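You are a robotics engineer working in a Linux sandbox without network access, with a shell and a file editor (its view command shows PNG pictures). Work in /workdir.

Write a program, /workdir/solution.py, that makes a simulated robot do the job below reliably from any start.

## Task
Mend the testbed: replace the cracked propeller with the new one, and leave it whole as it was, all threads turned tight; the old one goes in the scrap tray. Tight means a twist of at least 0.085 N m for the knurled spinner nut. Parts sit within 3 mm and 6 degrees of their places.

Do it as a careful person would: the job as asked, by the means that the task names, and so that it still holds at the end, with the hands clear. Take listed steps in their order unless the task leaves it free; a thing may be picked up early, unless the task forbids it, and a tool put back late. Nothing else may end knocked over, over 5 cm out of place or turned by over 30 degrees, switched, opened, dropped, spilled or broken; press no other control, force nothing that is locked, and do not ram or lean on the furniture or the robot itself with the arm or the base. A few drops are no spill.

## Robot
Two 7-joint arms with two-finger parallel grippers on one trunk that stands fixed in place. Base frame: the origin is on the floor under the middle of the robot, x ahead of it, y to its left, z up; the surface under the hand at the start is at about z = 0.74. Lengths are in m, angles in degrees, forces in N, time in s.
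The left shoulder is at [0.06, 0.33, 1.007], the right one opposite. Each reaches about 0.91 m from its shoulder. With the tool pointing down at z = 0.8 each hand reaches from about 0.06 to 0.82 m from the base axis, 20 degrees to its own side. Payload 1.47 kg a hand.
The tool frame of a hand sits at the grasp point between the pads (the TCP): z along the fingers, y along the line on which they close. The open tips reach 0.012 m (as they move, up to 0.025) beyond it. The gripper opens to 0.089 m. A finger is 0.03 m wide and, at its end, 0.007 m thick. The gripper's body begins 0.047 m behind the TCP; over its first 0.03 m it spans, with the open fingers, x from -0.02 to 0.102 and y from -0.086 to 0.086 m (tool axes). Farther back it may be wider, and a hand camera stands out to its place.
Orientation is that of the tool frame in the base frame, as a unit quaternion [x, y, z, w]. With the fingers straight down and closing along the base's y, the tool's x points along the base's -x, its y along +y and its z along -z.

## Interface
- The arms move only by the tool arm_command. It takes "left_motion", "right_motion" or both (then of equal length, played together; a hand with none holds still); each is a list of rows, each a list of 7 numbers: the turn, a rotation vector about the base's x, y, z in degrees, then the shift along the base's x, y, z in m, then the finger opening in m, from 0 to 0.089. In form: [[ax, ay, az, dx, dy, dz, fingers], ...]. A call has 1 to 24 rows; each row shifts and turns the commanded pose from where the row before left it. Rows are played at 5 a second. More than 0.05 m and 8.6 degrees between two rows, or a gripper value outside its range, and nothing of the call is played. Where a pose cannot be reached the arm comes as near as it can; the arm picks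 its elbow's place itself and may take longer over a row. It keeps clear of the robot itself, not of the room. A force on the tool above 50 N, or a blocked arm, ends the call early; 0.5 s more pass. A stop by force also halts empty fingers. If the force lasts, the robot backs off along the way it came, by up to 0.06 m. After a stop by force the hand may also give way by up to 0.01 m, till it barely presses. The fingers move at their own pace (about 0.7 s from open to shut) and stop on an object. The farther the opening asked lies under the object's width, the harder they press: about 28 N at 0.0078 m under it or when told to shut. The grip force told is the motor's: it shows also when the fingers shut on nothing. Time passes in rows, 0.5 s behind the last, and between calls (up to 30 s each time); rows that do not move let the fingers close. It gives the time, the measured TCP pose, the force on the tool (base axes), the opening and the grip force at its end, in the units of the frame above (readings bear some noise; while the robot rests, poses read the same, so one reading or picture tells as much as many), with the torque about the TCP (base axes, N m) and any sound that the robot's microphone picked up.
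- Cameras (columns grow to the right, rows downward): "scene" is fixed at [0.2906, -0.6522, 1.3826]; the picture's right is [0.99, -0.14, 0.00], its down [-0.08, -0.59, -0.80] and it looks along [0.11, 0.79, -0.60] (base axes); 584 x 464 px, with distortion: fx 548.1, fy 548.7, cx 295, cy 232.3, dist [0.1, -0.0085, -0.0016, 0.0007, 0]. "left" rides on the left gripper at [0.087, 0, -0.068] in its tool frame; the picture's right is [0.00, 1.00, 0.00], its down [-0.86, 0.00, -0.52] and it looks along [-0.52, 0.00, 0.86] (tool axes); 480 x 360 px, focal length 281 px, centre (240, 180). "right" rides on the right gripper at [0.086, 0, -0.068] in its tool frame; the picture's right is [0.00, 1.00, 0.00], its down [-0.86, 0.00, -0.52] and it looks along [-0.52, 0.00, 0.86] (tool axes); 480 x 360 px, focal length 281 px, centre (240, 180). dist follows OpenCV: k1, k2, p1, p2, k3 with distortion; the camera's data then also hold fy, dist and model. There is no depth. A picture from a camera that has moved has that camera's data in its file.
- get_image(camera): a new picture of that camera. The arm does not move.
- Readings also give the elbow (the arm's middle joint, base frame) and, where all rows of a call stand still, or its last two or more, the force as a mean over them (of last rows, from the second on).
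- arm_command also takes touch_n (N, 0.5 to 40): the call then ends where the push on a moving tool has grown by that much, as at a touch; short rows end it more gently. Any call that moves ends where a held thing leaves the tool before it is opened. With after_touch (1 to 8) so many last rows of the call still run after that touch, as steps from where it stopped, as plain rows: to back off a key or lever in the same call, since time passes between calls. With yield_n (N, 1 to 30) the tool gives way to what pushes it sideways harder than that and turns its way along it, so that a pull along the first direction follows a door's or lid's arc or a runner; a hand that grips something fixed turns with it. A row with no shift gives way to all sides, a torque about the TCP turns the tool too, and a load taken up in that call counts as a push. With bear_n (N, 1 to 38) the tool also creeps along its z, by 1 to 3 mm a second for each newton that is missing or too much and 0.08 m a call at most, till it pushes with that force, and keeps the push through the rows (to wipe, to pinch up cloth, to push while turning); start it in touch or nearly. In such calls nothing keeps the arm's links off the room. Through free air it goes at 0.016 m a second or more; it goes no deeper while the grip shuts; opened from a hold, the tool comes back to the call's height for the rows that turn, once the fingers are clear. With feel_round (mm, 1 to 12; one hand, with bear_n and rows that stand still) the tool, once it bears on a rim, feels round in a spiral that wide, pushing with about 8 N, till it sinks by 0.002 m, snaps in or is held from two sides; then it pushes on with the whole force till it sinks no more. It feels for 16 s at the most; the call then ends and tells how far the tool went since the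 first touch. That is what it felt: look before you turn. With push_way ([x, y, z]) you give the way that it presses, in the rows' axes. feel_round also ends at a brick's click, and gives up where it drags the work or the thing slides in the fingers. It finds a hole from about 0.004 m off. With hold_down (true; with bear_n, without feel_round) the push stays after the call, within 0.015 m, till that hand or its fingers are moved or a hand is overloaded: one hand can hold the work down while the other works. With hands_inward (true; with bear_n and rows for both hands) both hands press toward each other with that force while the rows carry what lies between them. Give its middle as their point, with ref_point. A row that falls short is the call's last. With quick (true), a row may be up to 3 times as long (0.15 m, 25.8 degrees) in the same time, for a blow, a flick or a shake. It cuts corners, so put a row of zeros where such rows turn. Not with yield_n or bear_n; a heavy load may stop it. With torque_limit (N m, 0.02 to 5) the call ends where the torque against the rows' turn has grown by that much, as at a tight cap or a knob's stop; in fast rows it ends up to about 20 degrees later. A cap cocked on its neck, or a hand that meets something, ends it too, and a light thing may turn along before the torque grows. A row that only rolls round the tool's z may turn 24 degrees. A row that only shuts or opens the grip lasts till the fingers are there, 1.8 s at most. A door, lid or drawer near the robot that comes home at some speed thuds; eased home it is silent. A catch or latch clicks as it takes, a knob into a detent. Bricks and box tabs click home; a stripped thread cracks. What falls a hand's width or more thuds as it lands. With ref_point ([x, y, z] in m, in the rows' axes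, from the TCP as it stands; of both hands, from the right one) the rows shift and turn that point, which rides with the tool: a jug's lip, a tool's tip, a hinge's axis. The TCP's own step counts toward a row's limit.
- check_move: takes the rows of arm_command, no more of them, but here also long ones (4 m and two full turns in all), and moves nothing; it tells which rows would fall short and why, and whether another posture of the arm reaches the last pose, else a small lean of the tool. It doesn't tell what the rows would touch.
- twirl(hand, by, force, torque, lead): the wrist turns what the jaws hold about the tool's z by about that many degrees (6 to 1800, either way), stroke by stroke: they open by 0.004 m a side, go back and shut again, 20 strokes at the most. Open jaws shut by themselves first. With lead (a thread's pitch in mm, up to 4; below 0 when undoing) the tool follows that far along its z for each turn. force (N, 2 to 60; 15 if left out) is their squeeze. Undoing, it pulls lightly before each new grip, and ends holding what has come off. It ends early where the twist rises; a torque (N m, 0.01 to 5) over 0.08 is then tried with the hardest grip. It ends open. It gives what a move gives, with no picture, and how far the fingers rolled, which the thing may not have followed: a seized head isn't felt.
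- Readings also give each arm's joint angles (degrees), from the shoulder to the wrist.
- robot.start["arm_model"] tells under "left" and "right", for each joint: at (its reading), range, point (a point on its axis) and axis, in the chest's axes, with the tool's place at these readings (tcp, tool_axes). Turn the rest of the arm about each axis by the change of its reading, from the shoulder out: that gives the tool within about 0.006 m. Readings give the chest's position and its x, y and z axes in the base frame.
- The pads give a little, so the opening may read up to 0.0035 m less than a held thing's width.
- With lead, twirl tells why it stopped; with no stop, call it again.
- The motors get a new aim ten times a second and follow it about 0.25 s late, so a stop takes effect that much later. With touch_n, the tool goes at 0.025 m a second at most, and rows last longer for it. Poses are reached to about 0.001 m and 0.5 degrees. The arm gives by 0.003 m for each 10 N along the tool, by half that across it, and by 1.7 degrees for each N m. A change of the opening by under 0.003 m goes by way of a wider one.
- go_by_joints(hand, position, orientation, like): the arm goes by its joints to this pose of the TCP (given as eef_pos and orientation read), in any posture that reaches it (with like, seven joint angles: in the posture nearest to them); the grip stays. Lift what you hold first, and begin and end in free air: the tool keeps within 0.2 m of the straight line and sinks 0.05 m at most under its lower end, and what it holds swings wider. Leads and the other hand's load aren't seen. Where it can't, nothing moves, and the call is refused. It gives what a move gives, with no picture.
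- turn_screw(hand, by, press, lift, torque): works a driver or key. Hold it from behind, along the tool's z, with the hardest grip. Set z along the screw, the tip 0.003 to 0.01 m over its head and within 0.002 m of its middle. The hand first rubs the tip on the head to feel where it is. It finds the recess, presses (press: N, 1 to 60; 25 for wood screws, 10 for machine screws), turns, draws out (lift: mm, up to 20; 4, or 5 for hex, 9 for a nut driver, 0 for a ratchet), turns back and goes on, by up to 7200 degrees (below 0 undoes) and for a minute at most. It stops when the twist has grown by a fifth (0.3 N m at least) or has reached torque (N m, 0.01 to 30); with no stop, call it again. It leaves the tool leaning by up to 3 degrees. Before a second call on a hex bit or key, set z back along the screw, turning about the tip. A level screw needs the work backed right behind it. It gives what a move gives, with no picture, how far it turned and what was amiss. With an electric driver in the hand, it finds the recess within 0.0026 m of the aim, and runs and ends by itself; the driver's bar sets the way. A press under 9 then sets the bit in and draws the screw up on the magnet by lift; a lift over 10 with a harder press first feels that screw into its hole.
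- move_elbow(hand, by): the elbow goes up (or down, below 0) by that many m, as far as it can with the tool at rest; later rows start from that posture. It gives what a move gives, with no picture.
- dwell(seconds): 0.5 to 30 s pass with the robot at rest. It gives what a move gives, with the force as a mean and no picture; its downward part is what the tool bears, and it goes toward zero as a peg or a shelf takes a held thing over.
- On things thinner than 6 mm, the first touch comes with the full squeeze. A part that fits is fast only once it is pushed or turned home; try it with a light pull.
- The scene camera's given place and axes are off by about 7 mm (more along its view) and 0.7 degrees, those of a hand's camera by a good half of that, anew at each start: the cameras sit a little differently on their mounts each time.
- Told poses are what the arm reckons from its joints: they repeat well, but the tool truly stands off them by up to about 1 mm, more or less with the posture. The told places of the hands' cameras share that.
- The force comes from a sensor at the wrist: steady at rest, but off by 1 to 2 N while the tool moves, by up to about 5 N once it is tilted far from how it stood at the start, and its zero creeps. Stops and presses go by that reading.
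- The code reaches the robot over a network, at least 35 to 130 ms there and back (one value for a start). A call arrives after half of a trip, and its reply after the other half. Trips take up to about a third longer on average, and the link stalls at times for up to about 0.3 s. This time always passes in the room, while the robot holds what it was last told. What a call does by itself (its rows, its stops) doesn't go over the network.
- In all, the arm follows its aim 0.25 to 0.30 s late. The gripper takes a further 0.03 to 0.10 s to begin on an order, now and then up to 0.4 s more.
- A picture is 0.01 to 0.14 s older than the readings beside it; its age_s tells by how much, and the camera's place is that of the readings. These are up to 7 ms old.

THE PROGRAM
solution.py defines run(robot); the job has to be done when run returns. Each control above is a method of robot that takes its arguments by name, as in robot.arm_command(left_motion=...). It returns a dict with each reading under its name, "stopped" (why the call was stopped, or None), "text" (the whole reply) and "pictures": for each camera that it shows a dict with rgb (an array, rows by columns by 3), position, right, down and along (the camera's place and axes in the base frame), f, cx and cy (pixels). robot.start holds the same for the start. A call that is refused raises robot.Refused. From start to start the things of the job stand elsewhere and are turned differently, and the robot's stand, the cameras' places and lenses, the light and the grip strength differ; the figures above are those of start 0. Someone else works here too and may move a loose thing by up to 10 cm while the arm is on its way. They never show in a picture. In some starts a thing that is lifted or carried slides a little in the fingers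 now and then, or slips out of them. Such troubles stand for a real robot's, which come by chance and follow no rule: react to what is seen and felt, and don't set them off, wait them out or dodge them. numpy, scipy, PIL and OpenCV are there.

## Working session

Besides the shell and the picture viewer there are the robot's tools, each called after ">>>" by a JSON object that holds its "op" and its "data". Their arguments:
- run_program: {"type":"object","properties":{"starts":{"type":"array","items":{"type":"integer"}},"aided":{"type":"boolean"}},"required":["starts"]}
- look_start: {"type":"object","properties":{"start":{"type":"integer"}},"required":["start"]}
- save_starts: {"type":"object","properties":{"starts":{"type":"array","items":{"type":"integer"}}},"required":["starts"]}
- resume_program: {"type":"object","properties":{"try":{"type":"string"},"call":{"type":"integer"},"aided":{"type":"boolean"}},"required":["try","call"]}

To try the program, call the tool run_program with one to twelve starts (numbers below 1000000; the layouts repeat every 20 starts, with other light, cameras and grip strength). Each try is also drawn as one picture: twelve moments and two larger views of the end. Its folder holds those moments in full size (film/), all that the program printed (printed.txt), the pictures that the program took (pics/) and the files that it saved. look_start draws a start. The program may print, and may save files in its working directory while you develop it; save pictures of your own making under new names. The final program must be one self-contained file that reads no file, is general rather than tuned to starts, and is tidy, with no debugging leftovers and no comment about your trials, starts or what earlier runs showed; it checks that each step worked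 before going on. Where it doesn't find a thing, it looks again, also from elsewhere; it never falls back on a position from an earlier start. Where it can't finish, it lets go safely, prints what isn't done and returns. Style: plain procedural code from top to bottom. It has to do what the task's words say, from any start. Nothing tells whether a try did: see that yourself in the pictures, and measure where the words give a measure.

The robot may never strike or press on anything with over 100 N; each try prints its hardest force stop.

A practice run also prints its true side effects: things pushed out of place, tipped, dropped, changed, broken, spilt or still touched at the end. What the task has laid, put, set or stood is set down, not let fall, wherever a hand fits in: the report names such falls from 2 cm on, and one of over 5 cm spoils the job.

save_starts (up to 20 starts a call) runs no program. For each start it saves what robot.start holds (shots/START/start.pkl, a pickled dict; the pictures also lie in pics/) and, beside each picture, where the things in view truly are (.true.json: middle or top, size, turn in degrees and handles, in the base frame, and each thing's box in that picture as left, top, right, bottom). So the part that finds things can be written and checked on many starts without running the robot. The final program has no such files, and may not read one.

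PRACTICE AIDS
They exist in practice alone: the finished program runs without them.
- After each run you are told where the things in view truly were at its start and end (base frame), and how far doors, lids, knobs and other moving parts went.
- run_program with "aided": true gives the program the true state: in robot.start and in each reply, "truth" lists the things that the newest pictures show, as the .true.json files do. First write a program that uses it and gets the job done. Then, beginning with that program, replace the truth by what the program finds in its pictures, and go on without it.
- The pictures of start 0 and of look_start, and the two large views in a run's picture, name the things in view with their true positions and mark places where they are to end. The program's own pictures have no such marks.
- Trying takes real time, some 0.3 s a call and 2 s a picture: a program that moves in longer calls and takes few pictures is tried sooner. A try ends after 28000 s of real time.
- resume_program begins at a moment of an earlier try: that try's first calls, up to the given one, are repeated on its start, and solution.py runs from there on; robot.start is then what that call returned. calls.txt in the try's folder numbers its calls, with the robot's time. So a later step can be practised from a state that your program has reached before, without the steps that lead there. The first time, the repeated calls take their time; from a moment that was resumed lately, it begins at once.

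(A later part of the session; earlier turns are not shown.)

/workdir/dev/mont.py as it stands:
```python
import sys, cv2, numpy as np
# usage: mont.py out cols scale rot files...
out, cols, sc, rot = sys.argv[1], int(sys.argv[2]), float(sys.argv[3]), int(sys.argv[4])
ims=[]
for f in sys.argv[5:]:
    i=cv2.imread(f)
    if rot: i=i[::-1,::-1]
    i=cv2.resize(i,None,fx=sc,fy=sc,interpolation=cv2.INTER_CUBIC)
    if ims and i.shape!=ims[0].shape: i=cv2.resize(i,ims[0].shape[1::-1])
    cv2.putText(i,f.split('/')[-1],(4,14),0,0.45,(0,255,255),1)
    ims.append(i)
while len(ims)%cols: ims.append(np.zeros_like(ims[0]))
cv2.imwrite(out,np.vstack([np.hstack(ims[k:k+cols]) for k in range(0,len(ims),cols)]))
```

>>> {"op": "run_program", "data": {"starts": [0,2,3,5,6,7,9,10,11,12,13,14], "aided": true}}

```text
start 0: the program ran to its end; ended at 55 s after 40 calls; force stops 0; side effects: none; picture: runs/026_start0/film.png
truly, at the start (base frame, m): new propeller middle [0.355, -0.116, 0.756], turned -57.0 degrees; thick washer middle [0.463, 0.1, 0.815], turned -90.0 degrees; wire guard middle [0.463, 0.1, 0.833], turned -90.0 degrees; knurled spinner nut middle [0.463, 0.1, 0.83], turned -90.0 degrees; cracked propeller middle [0.463, 0.1, 0.806], turned -90.0 degrees; scrap top [0.498, -0.13, 0.744], turned -90.0 degrees; propeller block middle [0.355, -0.116, 0.748], turned -57.0 degrees; scrap tray middle [0.498, -0.13, 0.751], turned -90.0 degrees; motor carton middle [0.388, -0.34, 0.75], turned -84.0 degrees
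truly, at the end (base frame, m): new propeller middle [0.355, -0.116, 0.756], turned -57.0 degrees; thick washer middle [0.463, 0.1, 0.815], turned -91.0 degrees; wire guard middle [0.455, 0.2, 0.802], turned -75.0 degrees; knurled spinner nut middle [0.463, 0.1, 0.83], turned -90.0 degrees; cracked propeller middle [0.463, 0.1, 0.807], turned -93.0 degrees; scrap top [0.498, -0.13, 0.744], turned -90.0 degrees; testbed leaflet middle [0.743, 0.063, 0.873], turned -79.0 degrees; teal mailer left front ear middle [0.321, -0.529, 0.741], turned to -0.0 degrees (shut 90.0, open 0.0); teal mailer left wall top middle [0.399, -0.482, 0.741], turned to -0.0 degrees (shut 90.0, open 0.0); teal mailer left inner wall middle [0.399, -0.449, 0.741], turned to -0.0 degrees (shut 90.0, open 0.0); teal mailer left outer wall middle [0.399, -0.516, 0.741], turned to -0.0 degrees (shut 90.0, open 0.0); yellow plug middle [0.525, 0.52, 0.746], turned -180.0 degrees; teal mailer front wall middle [0.32, -0.63, 0.741], turned to 0.0 degrees (shut 90.0, open 0.0); teal mailer middle [0.399, -0.63, 0.741], turned -90.0 degrees; teal mailer left back ear middle [0.477, -0.529, 0.741], turned to 0.0 degrees (shut 90.0, open 0.0); teal mailer back wall middle [0.478, -0.63, 0.741], turned to -0.0 degrees (shut 90.0, open 0.0)
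truly, parts that move: teal mailer left wall top turns from 90 (shut) to 0 (open) degrees: -0 at the start, -0 to -0 on the way, -0 at the end; teal mailer left inner wall turns from 90 (shut) to 0 (open) degrees: -0 at the start, -0 to -0 on the way, -0 at the end; teal mailer left outer wall turns from 90 (shut) to 0 (open) degrees: -0 at the start, -0 to -0 on the way, -0 at the end; teal mailer left back ear turns from 90 (shut) to 0 (open) degrees: 0 at the start, 0 to 0 on the way, 0 at the end; teal mailer left lid wing turns from 90 (shut) to 0 (open) degrees: 0 at the start, 0 to 0 on the way, 0 at the end; teal mailer left front ear turns from 90 (shut) to 0 (open) degrees: -0 at the start, -0 to -0 on the way, -0 at the end; teal mailer front wall turns from 90 (shut) to 0 (open) degrees: 0 at the start, 0 to 0 on the way, 0 at the end; teal mailer back wall turns from 90 (shut) to 0 (open) degrees: -0 at the start, -0 to -0 on the way, -0 at the end
DROP guard at [ 10.1 113.8 102.4]
LANDED [-7.7 99.6 62. ] yaw -75.0 tilt 18 v040

start 2: the program ran to its end; ended at 57 s after 40 calls; force stops 0; side effects: none; picture: runs/026_start2/film.png
truly, at the start (base frame, m): new propeller middle [0.396, -0.163, 0.756], turned -106.0 degrees; thick washer middle [0.463, 0.05, 0.815], turned -90.0 degrees; wire guard middle [0.463, 0.05, 0.833], turned -90.0 degrees; knurled spinner nut middle [0.463, 0.05, 0.83], turned -90.0 degrees; cracked propeller middle [0.463, 0.05, 0.806], turned -90.0 degrees; scrap top [0.498, -0.18, 0.744], turned -90.0 degrees; propeller block middle [0.396, -0.163, 0.748], turned -106.0 degrees; scrap tray middle [0.498, -0.18, 0.751], turned -90.0 degrees; motor carton middle [0.388, -0.39, 0.75], turned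 -84.0 degrees
truly, at the end (base frame, m): new propeller middle [0.396, -0.163, 0.756], turned -106.0 degrees; thick washer middle [0.463, 0.05, 0.815], turned -90.0 degrees; wire guard middle [0.484, 0.201, 0.801], turned -77.0 degrees; knurled spinner nut middle [0.463, 0.05, 0.83], turned -90.0 degrees; cracked propeller middle [0.463, 0.05, 0.807], turned -92.0 degrees; yellow plug middle [0.525, 0.47, 0.746], turned 180.0 degrees; testbed leaflet middle [0.773, 0.066, 0.873], turned -97.0 degrees; teal mailer left front ear middle [0.321, -0.579, 0.741], turned to -0.0 degrees (shut 90.0, open 0.0); teal mailer left inner wall middle [0.399, -0.499, 0.741], turned to -0.0 degrees (shut 90.0, open 0.0); teal mailer left wall top middle [0.399, -0.532, 0.741], turned to -0.0 degrees (shut 90.0, open 0.0); teal mailer left outer wall middle [0.399, -0.566, 0.741], turned to -0.0 degrees (shut 90.0, open 0.0); teal mailer front wall middle [0.319, -0.68, 0.741], turned to 0.0 degrees (shut 90.0, open 0.0); teal mailer left back ear middle [0.476, -0.579, 0.741], turned to 0.0 degrees (shut 90.0, open 0.0); teal mailer middle [0.399, -0.68, 0.741], turned -90.0 degrees; teal mailer back wall middle [0.478, -0.68, 0.741], turned to -0.0 degrees (shut 90.0, open 0.0); teal mailer left lid wing middle [0.556, -0.586, 0.741], turned to 0.0 degrees (shut 90.0, open 0.0)
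truly, parts that move: teal mailer left inner wall turns from 90 (shut) to 0 (open) degrees: -0 at the start, -0 to -0 on the way, -0 at the end; teal mailer left wall top turns from 90 (shut) to 0 (open) degrees: -0 at the start, -0 to -0 on the way, -0 at the end; teal mailer left outer wall turns from 90 (shut) to 0 (open) degrees: -0 at the start, -0 to -0 on the way, -0 at the end; teal mailer left back ear turns from 90 (shut) to 0 (open) degrees: 0 at the start, 0 to 0 on the way, 0 at the end; teal mailer left lid wing turns from 90 (shut) to 0 (open) degrees: 0 at the start, 0 to 0 on the way, 0 at the end; teal mailer left front ear turns from 90 (shut) to 0 (open) degrees: -0 at the start, -0 to -0 on the way, -0 at the end; teal mailer front wall turns from 90 (shut) to 0 (open) degrees: 0 at the start, 0 to 0 on the way, 0 at the end; teal mailer back wall turns from 90 (shut) to 0 (open) degrees: -0 at the start, -0 to -0 on the way, -0 at the end
DROP guard at [ 15.  167.  102.9]
LANDED [ 21.  151.8  61. ] yaw -77.0 tilt 18 v040

start 3: the program ran to its end; ended at 53 s after 40 calls; force stops 0; side effects: none; picture: runs/026_start3/film.png
truly, at the start (base frame, m): new propeller middle [0.327, -0.001, 0.756], turned -102.0 degrees; thick washer middle [0.413, 0.2, 0.815], turned -90.0 degrees; wire guard middle [0.413, 0.2, 0.833], turned -90.0 degrees; knurled spinner nut middle [0.413, 0.2, 0.83], turned -90.0 degrees; cracked propeller middle [0.413, 0.2, 0.806], turned -90.0 degrees; scrap top [0.448, -0.03, 0.744], turned -90.0 degrees; scrap tray middle [0.448, -0.03, 0.751], turned -90.0 degrees; propeller block middle [0.327, -0.001, 0.748], turned -102.0 degrees; testbed leaflet middle [0.696, 0.223, 0.873], turned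 -70.0 degrees; motor carton middle [0.338, -0.24, 0.75], turned -84.0 degrees
truly, at the end (base frame, m): new propeller middle [0.327, -0.001, 0.756], turned -102.0 degrees; thick washer middle [0.413, 0.2, 0.815], turned -91.0 degrees; wire guard middle [0.413, 0.303, 0.801], turned -92.0 degrees; knurled spinner nut middle [0.413, 0.2, 0.83], turned -90.0 degrees; cracked propeller middle [0.413, 0.2, 0.807], turned -88.0 degrees; scrap top [0.448, -0.03, 0.744], turned -90.0 degrees; testbed leaflet middle [0.696, 0.223, 0.873], turned -70.0 degrees; teal mailer front wall middle [0.27, -0.53, 0.741], turned to 0.0 degrees (shut 90.0, open 0.0); teal mailer left front ear middle [0.271, -0.429, 0.741], turned to -0.0 degrees (shut 90.0, open 0.0); teal mailer middle [0.349, -0.53, 0.741], turned -90.0 degrees; teal mailer left outer wall middle [0.349, -0.416, 0.741], turned to -0.0 degrees (shut 90.0, open 0.0); teal mailer left wall top middle [0.349, -0.382, 0.741], turned to -0.0 degrees (shut 90.0, open 0.0); teal mailer left inner wall middle [0.349, -0.349, 0.741], turned to -0.0 degrees (shut 90.0, open 0.0); teal mailer right front ear middle [0.271, -0.631, 0.741], turned to -0.0 degrees (shut 90.0, open 0.0); teal mailer left back ear middle [0.427, -0.429, 0.741], turned to 0.0 degrees (shut 90.0, open 0.0); teal mailer back wall middle [0.428, -0.53, 0.741], turned to -0.0 degrees (shut 90.0, open 0.0)
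truly, parts that move: teal mailer front wall turns from 90 (shut) to 0 (open) degrees: 0 at the start, 0 to 0 on the way, 0 at the end; teal mailer left front ear turns from 90 (shut) to 0 (open) degrees: -0 at the start, -0 to -0 on the way, -0 at the end; teal mailer left outer wall turns from 90 (shut) to 0 (open) degrees: -0 at the start, -0 to -0 on the way, -0 at the end; teal mailer left wall top turns from 90 (shut) to 0 (open) degrees: -0 at the start, -0 to -0 on the way, -0 at the end; teal mailer left inner wall turns from 90 (shut) to 0 (open) degrees: -0 at the start, -0 to -0 on the way, -0 at the end; teal mailer left back ear turns from 90 (shut) to 0 (open) degrees: 0 at the start, 0 to 0 on the way, 0 at the end; teal mailer back wall turns from 90 (shut) to 0 (open) degrees: -0 at the start, -0 to -0 on the way, -0 at the end; teal mailer right outer wall turns from 90 (shut) to 0 (open) degrees: -0 at the start, -0 to -0 on the way, -0 at the end
DROP guard at [ 12.7 147.3 102.8]
LANDED [  0.1 102.6  61. ] yaw -92.0 tilt 18 v040

start 5: the program ran to its end; ended at 54 s after 40 calls; force stops 0; side effects: none; picture: runs/026_start5/film.png
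truly, at the start (base frame, m): new propeller middle [0.396, -0.169, 0.756], turned -123.0 degrees; thick washer middle [0.513, 0.05, 0.815], turned -90.0 degrees; wire guard middle [0.513, 0.05, 0.833], turned -90.0 degrees; knurled spinner nut middle [0.513, 0.05, 0.83], turned -90.0 degrees; cracked propeller middle [0.513, 0.05, 0.806], turned -90.0 degrees; scrap top [0.548, -0.18, 0.744], turned -90.0 degrees; propeller block middle [0.396, -0.169, 0.748], turned -123.0 degrees; scrap tray middle [0.548, -0.18, 0.751], turned -90.0 degrees; motor carton middle [0.438, -0.39, 0.75], turned -84.0 degrees; teal mailer left inner wall middle [0.449, -0.499, 0.741], turned to -0.0 degrees (shut 90.0, open 0.0)
truly, at the end (base frame, m): new propeller middle [0.396, -0.169, 0.756], turned -123.0 degrees; thick washer middle [0.513, 0.05, 0.815], turned -90.0 degrees; wire guard middle [0.507, 0.152, 0.801], turned -84.0 degrees; knurled spinner nut middle [0.513, 0.05, 0.83], turned -90.0 degrees; cracked propeller middle [0.513, 0.05, 0.807], turned -90.0 degrees; scrap top [0.548, -0.18, 0.744], turned -90.0 degrees; testbed leaflet middle [0.804, 0.014, 0.873], turned -99.0 degrees; teal mailer left front ear middle [0.371, -0.579, 0.741], turned to -0.0 degrees (shut 90.0, open 0.0); teal mailer left inner wall middle [0.449, -0.499, 0.741], turned to -0.0 degrees (shut 90.0, open 0.0); teal mailer left wall top middle [0.449, -0.532, 0.741], turned to -0.0 degrees (shut 90.0, open 0.0); teal mailer left outer wall middle [0.449, -0.566, 0.741], turned to -0.0 degrees (shut 90.0, open 0.0); teal mailer front wall middle [0.37, -0.68, 0.741], turned to 0.0 degrees (shut 90.0, open 0.0); scrap tray middle [0.548, -0.18, 0.751], turned -90.0 degrees; teal mailer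 middle [0.449, -0.68, 0.741], turned -90.0 degrees; teal mailer left back ear middle [0.527, -0.579, 0.741], turned to 0.0 degrees (shut 90.0, open 0.0); propeller block middle [0.396, -0.169, 0.748], turned -123.0 degrees
truly, parts that move: teal mailer left inner wall turns from 90 (shut) to 0 (open) degrees: -0 at the start, -0 to -0 on the way, -0 at the end; teal mailer left wall top turns from 90 (shut) to 0 (open) degrees: -0 at the start, -0 to -0 on the way, -0 at the end; teal mailer left outer wall turns from 90 (shut) to 0 (open) degrees: -0 at the start, -0 to -0 on the way, -0 at the end; teal mailer left back ear turns from 90 (shut) to 0 (open) degrees: 0 at the start, 0 to 0 on the way, 0 at the end; teal mailer left front ear turns from 90 (shut) to 0 (open) degrees: -0 at the start, -0 to -0 on the way, -0 at the end; teal mailer front wall turns from 90 (shut) to 0 (open) degrees: 0 at the start, 0 to 0 on the way, 0 at the end
DROP guard at [ 11.1 124.3 102.9]
LANDED [ -6.  101.8  61. ] yaw -84.0 tilt 18 v040

start 6: the program ran to its end; ended at 54 s after 41 calls; force stops 0; side effects: none; picture: runs/026_start6/film.png
truly, at the start (base frame, m): new propeller middle [0.377, -0.058, 0.756], turned -110.0 degrees; thick washer middle [0.513, 0.15, 0.815], turned -90.0 degrees; wire guard middle [0.513, 0.15, 0.833], turned -90.0 degrees; knurled spinner nut middle [0.513, 0.15, 0.83], turned -90.0 degrees; cracked propeller middle [0.513, 0.15, 0.806], turned -90.0 degrees; scrap top [0.548, -0.08, 0.744], turned -90.0 degrees; propeller block middle [0.377, -0.058, 0.748], turned -110.0 degrees; scrap tray middle [0.548, -0.08, 0.751], turned -90.0 degrees; motor carton middle [0.438, -0.29, 0.75], turned -84.0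 degrees
truly, at the end (base frame, m): new propeller middle [0.377, -0.058, 0.756], turned -110.0 degrees; thick washer middle [0.513, 0.15, 0.815], turned -90.0 degrees; wire guard middle [0.517, 0.253, 0.801], turned -91.0 degrees; knurled spinner nut middle [0.513, 0.15, 0.83], turned -90.0 degrees; cracked propeller middle [0.513, 0.15, 0.807], turned -90.0 degrees; testbed leaflet middle [0.757, 0.198, 0.873], turned -82.0 degrees; teal mailer left front ear middle [0.371, -0.479, 0.741], turned to -0.0 degrees (shut 90.0, open 0.0); teal mailer front wall middle [0.37, -0.58, 0.741], turned to 0.0 degrees (shut 90.0, open 0.0); teal mailer left outer wall middle [0.449, -0.466, 0.741], turned to -0.0 degrees (shut 90.0, open 0.0); teal mailer middle [0.449, -0.58, 0.741], turned -90.0 degrees; teal mailer right front ear middle [0.371, -0.681, 0.741], turned to -0.0 degrees (shut 90.0, open 0.0); motor carton middle [0.438, -0.29, 0.75], turned -84.0 degrees; teal mailer back wall middle [0.528, -0.58, 0.741], turned to -0.0 degrees (shut 90.0, open 0.0); teal mailer right outer wall middle [0.449, -0.694, 0.741], turned to -0.0 degrees (shut 90.0, open 0.0); scrap tray middle [0.548, -0.08, 0.751], turned -90.0 degrees
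truly, parts that move: teal mailer left front ear turns from 90 (shut) to 0 (open) degrees: -0 at the start, -0 to -0 on the way, -0 at the end; teal mailer left outer wall turns from 90 (shut) to 0 (open) degrees: -0 at the start, -0 to -0 on the way, -0 at the end; teal mailer left wall top turns from 90 (shut) to 0 (open) degrees: -0 at the start, -0 to -0 on the way, -0 at the end; teal mailer left inner wall turns from 90 (shut) to 0 (open) degrees: -0 at the start, -0 to -0 on the way, -0 at the end; teal mailer left back ear turns from 90 (shut) to 0 (open) degrees: 0 at the start, 0 to 0 on the way, 0 at the end; teal mailer back wall turns from 90 (shut) to 0 (open) degrees: -0 at the start, -0 to -0 on the way, -0 at the end; teal mailer front wall turns from 90 (shut) to 0 (open) degrees: 0 at the start, 0 to 0 on the way, 0 at the end; teal mailer right front ear turns from 90 (shut) to 0 (open) degrees: -0 at the start, -0 to -0 on the way, -0 at the end
DROP guard at [ 12.6 142.9 102.6]
LANDED [  4.  102.5  61. ] yaw -91.0 tilt 18 v041

start 7: the program ran to its end; ended at 51 s after 40 calls; force stops 0; side effects: none; picture: runs/026_start7/film.png
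truly, at the start (base frame, m): new propeller middle [0.257, -0.208, 0.756], turned -98.0 degrees; thick washer middle [0.413, 0.0, 0.815], turned -90.0 degrees; wire guard middle [0.413, 0.0, 0.833], turned -90.0 degrees; knurled spinner nut middle [0.413, 0.0, 0.83], turned -90.0 degrees; cracked propeller middle [0.413, 0.0, 0.806], turned -90.0 degrees; scrap top [0.404, -0.219, 0.744], turned -99.0 degrees; scrap tray middle [0.404, -0.219, 0.751], turned -99.0 degrees; propeller block middle [0.257, -0.208, 0.748], turned -98.0 degrees
truly, at the end (base frame, m): new propeller middle [0.257, -0.208, 0.756], turned -98.0 degrees; thick washer middle [0.413, 0.0, 0.815], turned -89.0 degrees; wire guard middle [0.423, 0.047, 0.805], turned -89.0 degrees; knurled spinner nut middle [0.413, 0.0, 0.83], turned -90.0 degrees; cracked propeller middle [0.413, 0.0, 0.807], turned -89.0 degrees; scrap top [0.404, -0.219, 0.744], turned -99.0 degrees; testbed leaflet middle [0.723, -0.02, 0.873], turned -78.0 degrees; motor carton middle [0.338, -0.44, 0.75], turned -84.0 degrees; teal mailer left inner wall middle [0.349, -0.549, 0.741], turned to -0.0 degrees (shut 90.0, open 0.0); teal mailer left wall top middle [0.349, -0.582, 0.741], turned to -0.0 degrees (shut 90.0, open 0.0); teal mailer left front ear middle [0.271, -0.629, 0.741], turned to -0.0 degrees (shut 90.0, open 0.0); teal mailer left outer wall middle [0.349, -0.616, 0.741], turned to -0.0 degrees (shut 90.0, open 0.0); scrap tray middle [0.404, -0.219, 0.751], turned -99.0 degrees; teal mailer left back ear middle [0.426, -0.629, 0.741], turned to 0.0 degrees (shut 90.0, open 0.0); propeller block middle [0.257, -0.208, 0.748], turned -98.0 degrees; teal mailer front wall middle [0.269, -0.73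, 0.741], turned to 0.0 degrees (shut 90.0, open 0.0)
truly, parts that move: teal mailer left inner wall turns from 90 (shut) to 0 (open) degrees: -0 at the start, -0 to -0 on the way, -0 at the end; teal mailer left wall top turns from 90 (shut) to 0 (open) degrees: -0 at the start, -0 to -0 on the way, -0 at the end; teal mailer left front ear turns from 90 (shut) to 0 (open) degrees: -0 at the start, -0 to -0 on the way, -0 at the end; teal mailer left outer wall turns from 90 (shut) to 0 (open) degrees: -0 at the start, -0 to -0 on the way, -0 at the end; teal mailer left back ear turns from 90 (shut) to 0 (open) degrees: 0 at the start, 0 to 0 on the way, 0 at the end; teal mailer front wall turns from 90 (shut) to 0 (open) degrees: 0 at the start, 0 to 0 on the way, 0 at the end; teal mailer left lid wing turns from 90 (shut) to 0 (open) degrees: 0 at the start, 0 to 0 on the way, 0 at the end
DROP guard at [  6.6  79.7 101.8]
LANDED [ 9.6 46.7 65. ] yaw -89.0 tilt 14 v040

start 9: the program ran to its end; ended at 56 s after 40 calls; force stops 0; side effects: none; picture: runs/026_start9/film.png
truly, at the start (base frame, m): new propeller middle [0.436, -0.151, 0.756], turned -110.0 degrees; thick washer middle [0.513, 0.1, 0.815], turned -90.0 degrees; wire guard middle [0.513, 0.1, 0.833], turned -90.0 degrees; knurled spinner nut middle [0.513, 0.1, 0.83], turned -90.0 degrees; cracked propeller middle [0.513, 0.1, 0.806], turned -90.0 degrees; scrap top [0.548, -0.13, 0.744], turned -90.0 degrees; propeller block middle [0.436, -0.151, 0.748], turned -110.0 degrees; scrap tray middle [0.548, -0.13, 0.751], turned -90.0 degrees
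truly, at the end (base frame, m): new propeller middle [0.436, -0.151, 0.756], turned -110.0 degrees; thick washer middle [0.513, 0.1, 0.815], turned -90.0 degrees; wire guard middle [0.526, 0.233, 0.802], turned -71.0 degrees; knurled spinner nut middle [0.513, 0.1, 0.83], turned -90.0 degrees; cracked propeller middle [0.513, 0.1, 0.807], turned -94.0 degrees; yellow plug middle [0.575, 0.52, 0.746], turned -180.0 degrees; teal mailer left front ear middle [0.371, -0.529, 0.741], turned to -0.0 degrees (shut 90.0, open 0.0); testbed leaflet middle [0.782, 0.01, 0.873], turned -81.0 degrees; teal mailer left wall top middle [0.449, -0.482, 0.741], turned to -0.0 degrees (shut 90.0, open 0.0); teal mailer left outer wall middle [0.449, -0.516, 0.741], turned to -0.0 degrees (shut 90.0, open 0.0); teal mailer front wall middle [0.37, -0.63, 0.741], turned to 0.0 degrees (shut 90.0, open 0.0); teal mailer middle [0.449, -0.63, 0.741], turned -90.0 degrees; teal mailer right front ear middle [0.371, -0.731, 0.741], turned to -0.0 degrees (shut 90.0, open 0.0); teal mailer back wall middle [0.528, -0.63, 0.741], turned to -0.0 degrees (shut 90.0, open 0.0)
truly, parts that move: teal mailer left front ear turns from 90 (shut) to 0 (open) degrees: -0 at the start, -0 to -0 on the way, -0 at the end; teal mailer left wall top turns from 90 (shut) to 0 (open) degrees: -0 at the start, -0 to -0 on the way, -0 at the end; teal mailer left inner wall turns from 90 (shut) to 0 (open) degrees: -0 at the start, -0 to -0 on the way, -0 at the end; teal mailer left outer wall turns from 90 (shut) to 0 (open) degrees: -0 at the start, -0 to -0 on the way, -0 at the end; teal mailer left back ear turns from 90 (shut) to 0 (open) degrees: 0 at the start, 0 to 0 on the way, 0 at the end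; teal mailer back wall turns from 90 (shut) to 0 (open) degrees: -0 at the start, -0 to -0 on the way, -0 at the end; teal mailer front wall turns from 90 (shut) to 0 (open) degrees: 0 at the start, 0 to 0 on the way, 0 at the end; teal mailer right front ear turns from 90 (shut) to 0 (open) degrees: -0 at the start, -0 to -0 on the way, -0 at the end
DROP guard at [ 15.4 166.3 103. ]
LANDED [ 13.1 133.6  62. ] yaw -71.0 tilt 19 v040

start 10: the program ran to its end; ended at 50 s after 41 calls; force stops 0; side effects: none; picture: runs/026_start10/film.png
truly, at the start (base frame, m): new propeller middle [0.312, -0.153, 0.756], turned -102.0 degrees; thick washer middle [0.413, 0.1, 0.815], turned -90.0 degrees; wire guard middle [0.413, 0.1, 0.833], turned -90.0 degrees; knurled spinner nut middle [0.413, 0.1, 0.83], turned -90.0 degrees; cracked propeller middle [0.413, 0.1, 0.806], turned -90.0 degrees; scrap top [0.425, -0.119, 0.744], turned -80.0 degrees; scrap tray middle [0.425, -0.119, 0.751], turned -80.0 degrees; propeller block middle [0.312, -0.153, 0.748], turned -102.0 degrees; motor carton middle [0.338, -0.34, 0.75], turned -84.0 degrees
truly, at the end (base frame, m): new propeller middle [0.312, -0.153, 0.756], turned -102.0 degrees; thick washer middle [0.413, 0.1, 0.815], turned -90.0 degrees; wire guard middle [0.421, 0.128, 0.809], turned -90.0 degrees; knurled spinner nut middle [0.413, 0.1, 0.83], turned -90.0 degrees; cracked propeller middle [0.413, 0.101, 0.806], turned -88.0 degrees; scrap top [0.425, -0.119, 0.744], turned -80.0 degrees; testbed leaflet middle [0.677, 0.16, 0.873], turned -98.0 degrees; teal mailer left front ear middle [0.271, -0.529, 0.741], turned to -0.0 degrees (shut 90.0, open 0.0); teal mailer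 left wall top middle [0.349, -0.482, 0.741], turned to -0.0 degrees (shut 90.0, open 0.0); teal mailer left inner wall middle [0.349, -0.449, 0.741], turned to -0.0 degrees (shut 90.0, open 0.0); teal mailer left outer wall middle [0.349, -0.516, 0.741], turned to -0.0 degrees (shut 90.0, open 0.0); scrap tray middle [0.425, -0.119, 0.751], turned -80.0 degrees; motor carton middle [0.338, -0.34, 0.75], turned -84.0 degrees; teal mailer front wall middle [0.27, -0.63, 0.741], turned to 0.0 degrees (shut 90.0, open 0.0); teal mailer left back ear middle [0.427, -0.529, 0.741], turned to 0.0 degrees (shut 90.0, open 0.0); teal mailer middle [0.349, -0.63, 0.741], turned -90.0 degrees
truly, parts that move: teal mailer left inner wall turns from 90 (shut) to 0 (open) degrees: -0 at the start, -0 to -0 on the way, -0 at the end; teal mailer left lid wing turns from 90 (shut) to 0 (open) degrees: 0 at the start, 0 to 0 on the way, 0 at the end; teal mailer left front ear turns from 90 (shut) to 0 (open) degrees: -0 at the start, -0 to -0 on the way, -0 at the end; teal mailer left wall top turns from 90 (shut) to 0 (open) degrees: -0 at the start, -0 to -0 on the way, -0 at the end; teal mailer left outer wall turns from 90 (shut) to 0 (open) degrees: -0 at the start, -0 to -0 on the way, -0 at the end; teal mailer front wall turns from 90 (shut) to 0 (open) degrees: 0 at the start, 0 to 0 on the way, 0 at the end; teal mailer left back ear turns from 90 (shut) to 0 (open) degrees: 0 at the start, 0 to 0 on the way, 0 at the end
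DROP guard at [  3.5  45.2 102.5]
LANDED [ 9.2 27.2 69. ] yaw -90.0 tilt 14 v041

start 11: the program ran to its end; ended at 54 s after 40 calls; force stops 0; side effects: none; picture: runs/026_start11/film.png
truly, at the start (base frame, m): new propeller middle [0.409, -0.209, 0.756], turned -79.0 degrees; thick washer middle [0.513, 0.05, 0.815], turned -90.0 degrees; wire guard middle [0.513, 0.05, 0.833], turned -90.0 degrees; knurled spinner nut middle [0.513, 0.05, 0.83], turned -90.0 degrees; cracked propeller middle [0.513, 0.05, 0.806], turned -90.0 degrees; scrap top [0.548, -0.18, 0.744], turned -90.0 degrees; propeller block middle [0.409, -0.209, 0.748], turned -79.0 degrees; scrap tray middle [0.548, -0.18, 0.751], turned -90.0 degrees; motor carton middle [0.438, -0.39, 0.75], turned -84.0 degrees
truly, at the end (base frame, m): new propeller middle [0.409, -0.209, 0.756], turned -79.0 degrees; thick washer middle [0.513, 0.05, 0.815], turned -90.0 degrees; wire guard middle [0.594, 0.222, 0.786], turned -32.0 degrees; knurled spinner nut middle [0.513, 0.05, 0.83], turned -90.0 degrees; cracked propeller middle [0.513, 0.05, 0.806], turned -90.0 degrees; yellow plug middle [0.575, 0.47, 0.746], turned -180.0 degrees; testbed leaflet middle [0.833, 0.038, 0.873], turned -93.0 degrees; teal mailer left front ear middle [0.371, -0.579, 0.741], turned to -0.0 degrees (shut 90.0, open 0.0); blue plug middle [0.465, 0.487, 0.746], turned -180.0 degrees; teal mailer left inner wall middle [0.449, -0.499, 0.741], turned to -0.0 degrees (shut 90.0, open 0.0); teal mailer left wall top middle [0.449, -0.532, 0.741], turned to -0.0 degrees (shut 90.0, open 0.0); teal mailer left outer wall middle [0.449, -0.566, 0.741], turned to -0.0 degrees (shut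 90.0, open 0.0); red plug middle [0.52, 0.532, 0.746], turned -180.0 degrees; teal mailer front wall middle [0.37, -0.68, 0.741], turned to 0.0 degrees (shut 90.0, open 0.0); green plug middle [0.41, 0.52, 0.746], turned -180.0 degrees; teal mailer middle [0.449, -0.68, 0.741], turned -90.0 degrees
truly, parts that move: teal mailer left inner wall turns from 90 (shut) to 0 (open) degrees: -0 at the start, -0 to -0 on the way, -0 at the end; teal mailer left wall top turns from 90 (shut) to 0 (open) degrees: -0 at the start, -0 to -0 on the way, -0 at the end; teal mailer left outer wall turns from 90 (shut) to 0 (open) degrees: -0 at the start, -0 to -0 on the way, -0 at the end; teal mailer left back ear turns from 90 (shut) to 0 (open) degrees: 0 at the start, 0 to 0 on the way, 0 at the end; teal mailer left front ear turns from 90 (shut) to 0 (open) degrees: -0 at the start, -0 to -0 on the way, -0 at the end; teal mailer front wall turns from 90 (shut) to 0 (open) degrees: 0 at the start, 0 to 0 on the way, 0 at the end
DROP guard at [ 12.7 146.1 102.8]
LANDED [ 81.  171.9  46. ] yaw -32.0 tilt 4 v040

start 12: the program ran to its end; ended at 56 s after 40 calls; force stops 0; side effects: none; picture: runs/026_start12/film.png
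truly, at the start (base frame, m): new propeller middle [0.36, -0.041, 0.756], turned -82.0 degrees; thick washer middle [0.513, 0.05, 0.815], turned -90.0 degrees; wire guard middle [0.513, 0.05, 0.833], turned -90.0 degrees; knurled spinner nut middle [0.513, 0.05, 0.83], turned -90.0 degrees; cracked propeller middle [0.513, 0.05, 0.806], turned -90.0 degrees; scrap top [0.548, -0.18, 0.744], turned -90.0 degrees; propeller block middle [0.36, -0.041, 0.748], turned -82.0 degrees; scrap tray middle [0.548, -0.18, 0.751], turned -90.0 degrees
truly, at the end (base frame, m): new propeller middle [0.36, -0.041, 0.756], turned -82.0 degrees; thick washer middle [0.513, 0.05, 0.815], turned -91.0 degrees; wire guard middle [0.523, 0.102, 0.801], turned -90.0 degrees; knurled spinner nut middle [0.513, 0.05, 0.83], turned -90.0 degrees; cracked propeller middle [0.513, 0.05, 0.807], turned -91.0 degrees; testbed leaflet middle [0.823, -0.001, 0.873], turned -108.0 degrees; teal mailer left front ear middle [0.371, -0.579, 0.741], turned to -0.0 degrees (shut 90.0, open 0.0); motor carton middle [0.438, -0.39, 0.75], turned -84.0 degrees; teal mailer left inner wall middle [0.449, -0.499, 0.741], turned to -0.0 degrees (shut 90.0, open 0.0); teal mailer left wall top middle [0.449, -0.532, 0.741], turned to -0.0 degrees (shut 90.0, open 0.0); teal mailer left outer wall middle [0.449, -0.566, 0.741], turned to -0.0 degrees (shut 90.0, open 0.0); scrap tray middle [0.548, -0.18, 0.751], turned -90.0 degrees; teal mailer front wall middle [0.369, -0.68, 0.741], turned to 0.0 degrees (shut 90.0, open 0.0); teal mailer middle [0.449, -0.68, 0.741], turned -90.0 degrees; teal mailer left back ear middle [0.526, -0.579, 0.741], turned to 0.0 degrees (shut 90.0, open 0.0)
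truly, parts that move: teal mailer left front ear turns from 90 (shut) to 0 (open) degrees: -0 at the start, -0 to -0 on the way, -0 at the end; teal mailer left inner wall turns from 90 (shut) to 0 (open) degrees: -0 at the start, -0 to -0 on the way, -0 at the end; teal mailer left wall top turns from 90 (shut) to 0 (open) degrees: -0 at the start, -0 to -0 on the way, -0 at the end; teal mailer left outer wall turns from 90 (shut) to 0 (open) degrees: -0 at the start, -0 to -0 on the way, -0 at the end; teal mailer front wall turns from 90 (shut) to 0 (open) degrees: 0 at the start, 0 to 0 on the way, 0 at the end; teal mailer left back ear turns from 90 (shut) to 0 (open) degrees: 0 at the start, 0 to 0 on the way, 0 at the end
DROP guard at [  8.2  90.2 103.1]
LANDED [ 9.4 51.8 61. ] yaw -90.0 tilt 17 v040

start 13: the program ran to its end; ended at 55 s after 41 calls; force stops 0; side effects: none; picture: runs/026_start13/film.png
truly, at the start (base frame, m): new propeller middle [0.266, -0.04, 0.756], turned -118.0 degrees; thick washer middle [0.413, 0.15, 0.815], turned -90.0 degrees; wire guard middle [0.413, 0.15, 0.833], turned -90.0 degrees; knurled spinner nut middle [0.413, 0.15, 0.83], turned -90.0 degrees; cracked propeller middle [0.413, 0.15, 0.806], turned -90.0 degrees; scrap top [0.448, -0.08, 0.744], turned -90.0 degrees; testbed leaflet middle [0.679, 0.169, 0.873], turned -86.0 degrees; yellow plug middle [0.475, 0.57, 0.746], turned 180.0 degrees; scrap tray middle [0.448, -0.08, 0.751], turned -90.0 degrees; propeller block middle [0.266, -0.04, 0.748], turned -118.0 degrees; blue plug middle [0.365, 0.587, 0.746], turned 180.0 degrees; red plug middle [0.42, 0.632, 0.746], turned 180.0 degrees; green plug middle [0.31, 0.62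, 0.746], turned 180.0 degrees; motor carton middle [0.338, -0.29, 0.75], turned -84.0 degrees
truly, at the end (base frame, m): new propeller middle [0.266, -0.04, 0.756], turned -118.0 degrees; wire guard middle [0.422, 0.171, 0.81], turned -90.0 degrees; knurled spinner nut middle [0.413, 0.15, 0.83], turned -90.0 degrees; cracked propeller middle [0.413, 0.15, 0.807], turned -90.0 degrees; scrap top [0.448, -0.08, 0.744], turned -90.0 degrees; testbed leaflet middle [0.679, 0.169, 0.873], turned -86.0 degrees; teal mailer left front ear middle [0.271, -0.479, 0.741], turned to -0.0 degrees (shut 90.0, open 0.0); teal mailer left outer wall middle [0.349, -0.466, 0.741], turned to -0.0 degrees (shut 90.0, open 0.0); teal mailer left wall top middle [0.349, -0.432, 0.741], turned to -0.0 degrees (shut 90.0, open 0.0); teal mailer front wall middle [0.269, -0.58, 0.741], turned to 0.0 degrees (shut 90.0, open 0.0); teal mailer left inner wall middle [0.349, -0.399, 0.741], turned to -0.0 degrees (shut 90.0, open 0.0); teal mailer middle [0.349, -0.58, 0.741], turned -90.0 degrees; teal mailer left back ear middle [0.426, -0.479, 0.741], turned to 0.0 degrees (shut 90.0, open 0.0); scrap tray middle [0.448, -0.08, 0.751], turned -90.0 degrees; teal mailer back wall middle [0.428, -0.58, 0.741], turned to -0.0 degrees (shut 90.0, open 0.0); propeller block middle [0.266, -0.04, 0.748], turned -118.0 degrees
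truly, parts that move: teal mailer left wall top turns from 90 (shut) to 0 (open) degrees: -0 at the start, -0 to -0 on the way, -0 at the end; teal mailer left inner wall turns from 90 (shut) to 0 (open) degrees: -0 at the start, -0 to -0 on the way, -0 at the end; teal mailer left lid wing turns from 90 (shut) to 0 (open) degrees: 0 at the start, 0 to 0 on the way, 0 at the end; teal mailer left front ear turns from 90 (shut) to 0 (open) degrees: -0 at the start, -0 to -0 on the way, -0 at the end; teal mailer left outer wall turns from 90 (shut) to 0 (open) degrees: -0 at the start, -0 to -0 on the way, -0 at the end; teal mailer front wall turns from 90 (shut) to 0 (open) degrees: 0 at the start, 0 to 0 on the way, 0 at the end; teal mailer left back ear turns from 90 (shut) to 0 (open) degrees: 0 at the start, 0 to 0 on the way, 0 at the end; teal mailer back wall turns from 90 (shut) to 0 (open) degrees: -0 at the start, -0 to -0 on the way, -0 at the end
DROP guard at [  4.3  55.6 102.7]
LANDED [ 9.4 20.4 70. ] yaw -90.0 tilt 12 v041

start 14: the program ran to its end; ended at 53 s after 41 calls; force stops 0; side effects: none; picture: runs/026_start14/film.png
truly, at the start (base frame, m): new propeller middle [0.244, -0.087, 0.756], turned -97.0 degrees; thick washer middle [0.413, 0.1, 0.815], turned -90.0 degrees; wire guard middle [0.413, 0.1, 0.833], turned -90.0 degrees; knurled spinner nut middle [0.413, 0.1, 0.83], turned -90.0 degrees; cracked propeller middle [0.413, 0.1, 0.806], turned -90.0 degrees; scrap top [0.448, -0.13, 0.744], turned -90.0 degrees; scrap tray middle [0.448, -0.13, 0.751], turned -90.0 degrees; propeller block middle [0.244, -0.087, 0.748], turned -97.0 degrees; testbed leaflet middle [0.681, -0.003, 0.873], turned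 -80.0 degrees; motor carton middle [0.338, -0.34, 0.75], turned -84.0 degrees
truly, at the end (base frame, m): new propeller middle [0.244, -0.087, 0.756], turned -97.0 degrees; thick washer middle [0.413, 0.1, 0.815], turned -90.0 degrees; wire guard middle [0.426, 0.152, 0.802], turned -90.0 degrees; knurled spinner nut middle [0.413, 0.1, 0.83], turned -90.0 degrees; cracked propeller middle [0.413, 0.1, 0.807], turned -90.0 degrees; testbed leaflet middle [0.681, -0.003, 0.873], turned -80.0 degrees; teal mailer left front ear middle [0.271, -0.529, 0.741], turned to -0.0 degrees (shut 90.0, open 0.0); teal mailer left wall top middle [0.349, -0.482, 0.741], turned to -0.0 degrees (shut 90.0, open 0.0); teal mailer left inner wall middle [0.349, -0.449, 0.741], turned to -0.0 degrees (shut 90.0, open 0.0); teal mailer left outer wall middle [0.349, -0.516, 0.741], turned to -0.0 degrees (shut 90.0, open 0.0); teal mailer front wall middle [0.269, -0.63, 0.741], turned to 0.0 degrees (shut 90.0, open 0.0); teal mailer left back ear middle [0.426, -0.529, 0.741], turned to 0.0 degrees (shut 90.0, open 0.0); teal mailer middle [0.349, -0.63, 0.741], turned -90.0 degrees; teal mailer back wall middle [0.428, -0.63, 0.741], turned to -0.0 degrees (shut 90.0, open 0.0); scrap tray middle [0.448, -0.13, 0.751], turned -90.0 degrees; propeller block middle [0.244, -0.087, 0.748], turned -97.0 degrees
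truly, parts that move: teal mailer left front ear turns from 90 (shut) to 0 (open) degrees: -0 at the start, -0 to -0 on the way, -0 at the end; teal mailer left wall top turns from 90 (shut) to 0 (open) degrees: -0 at the start, -0 to -0 on the way, -0 at the end; teal mailer left inner wall turns from 90 (shut) to 0 (open) degrees: -0 at the start, -0 to -0 on the way, -0 at the end; teal mailer left outer wall turns from 90 (shut) to 0 (open) degrees: -0 at the start, -0 to -0 on the way, -0 at the end; teal mailer front wall turns from 90 (shut) to 0 (open) degrees: 0 at the start, 0 to 0 on the way, 0 at the end; teal mailer left back ear turns from 90 (shut) to 0 (open) degrees: 0 at the start, 0 to 0 on the way, 0 at the end; teal mailer back wall turns from 90 (shut) to 0 (open) degrees: -0 at the start, -0 to -0 on the way, -0 at the end
DROP guard at [  8.7  90.2 103. ]
LANDED [13.5 51.2 62. ] yaw -90.0 tilt 17 v041
```

```bash
cd /workdir; ls runs/026_start0/*.pkl; python3 dev/mont.py m.png 3 1.2 0 runs/026_start0/v03[2-9].png runs/026_start0/v040.png runs/026_start7/v03[2-9].png runs/026_start7/v040.png runs/026_start13/v03[2-9].png runs/026_start13/v041.png
```

```text
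runs/026_start0/v004.pkl
runs/026_start0/v007.pkl
runs/026_start0/v010.pkl
runs/026_start0/v014.pkl
runs/026_start0/v017.pkl
runs/026_start0/v021.pkl
runs/026_start0/v025.pkl
runs/026_start0/v034.pkl
runs/026_start0/v037.pkl
runs/026_start0/v040.pkl
```

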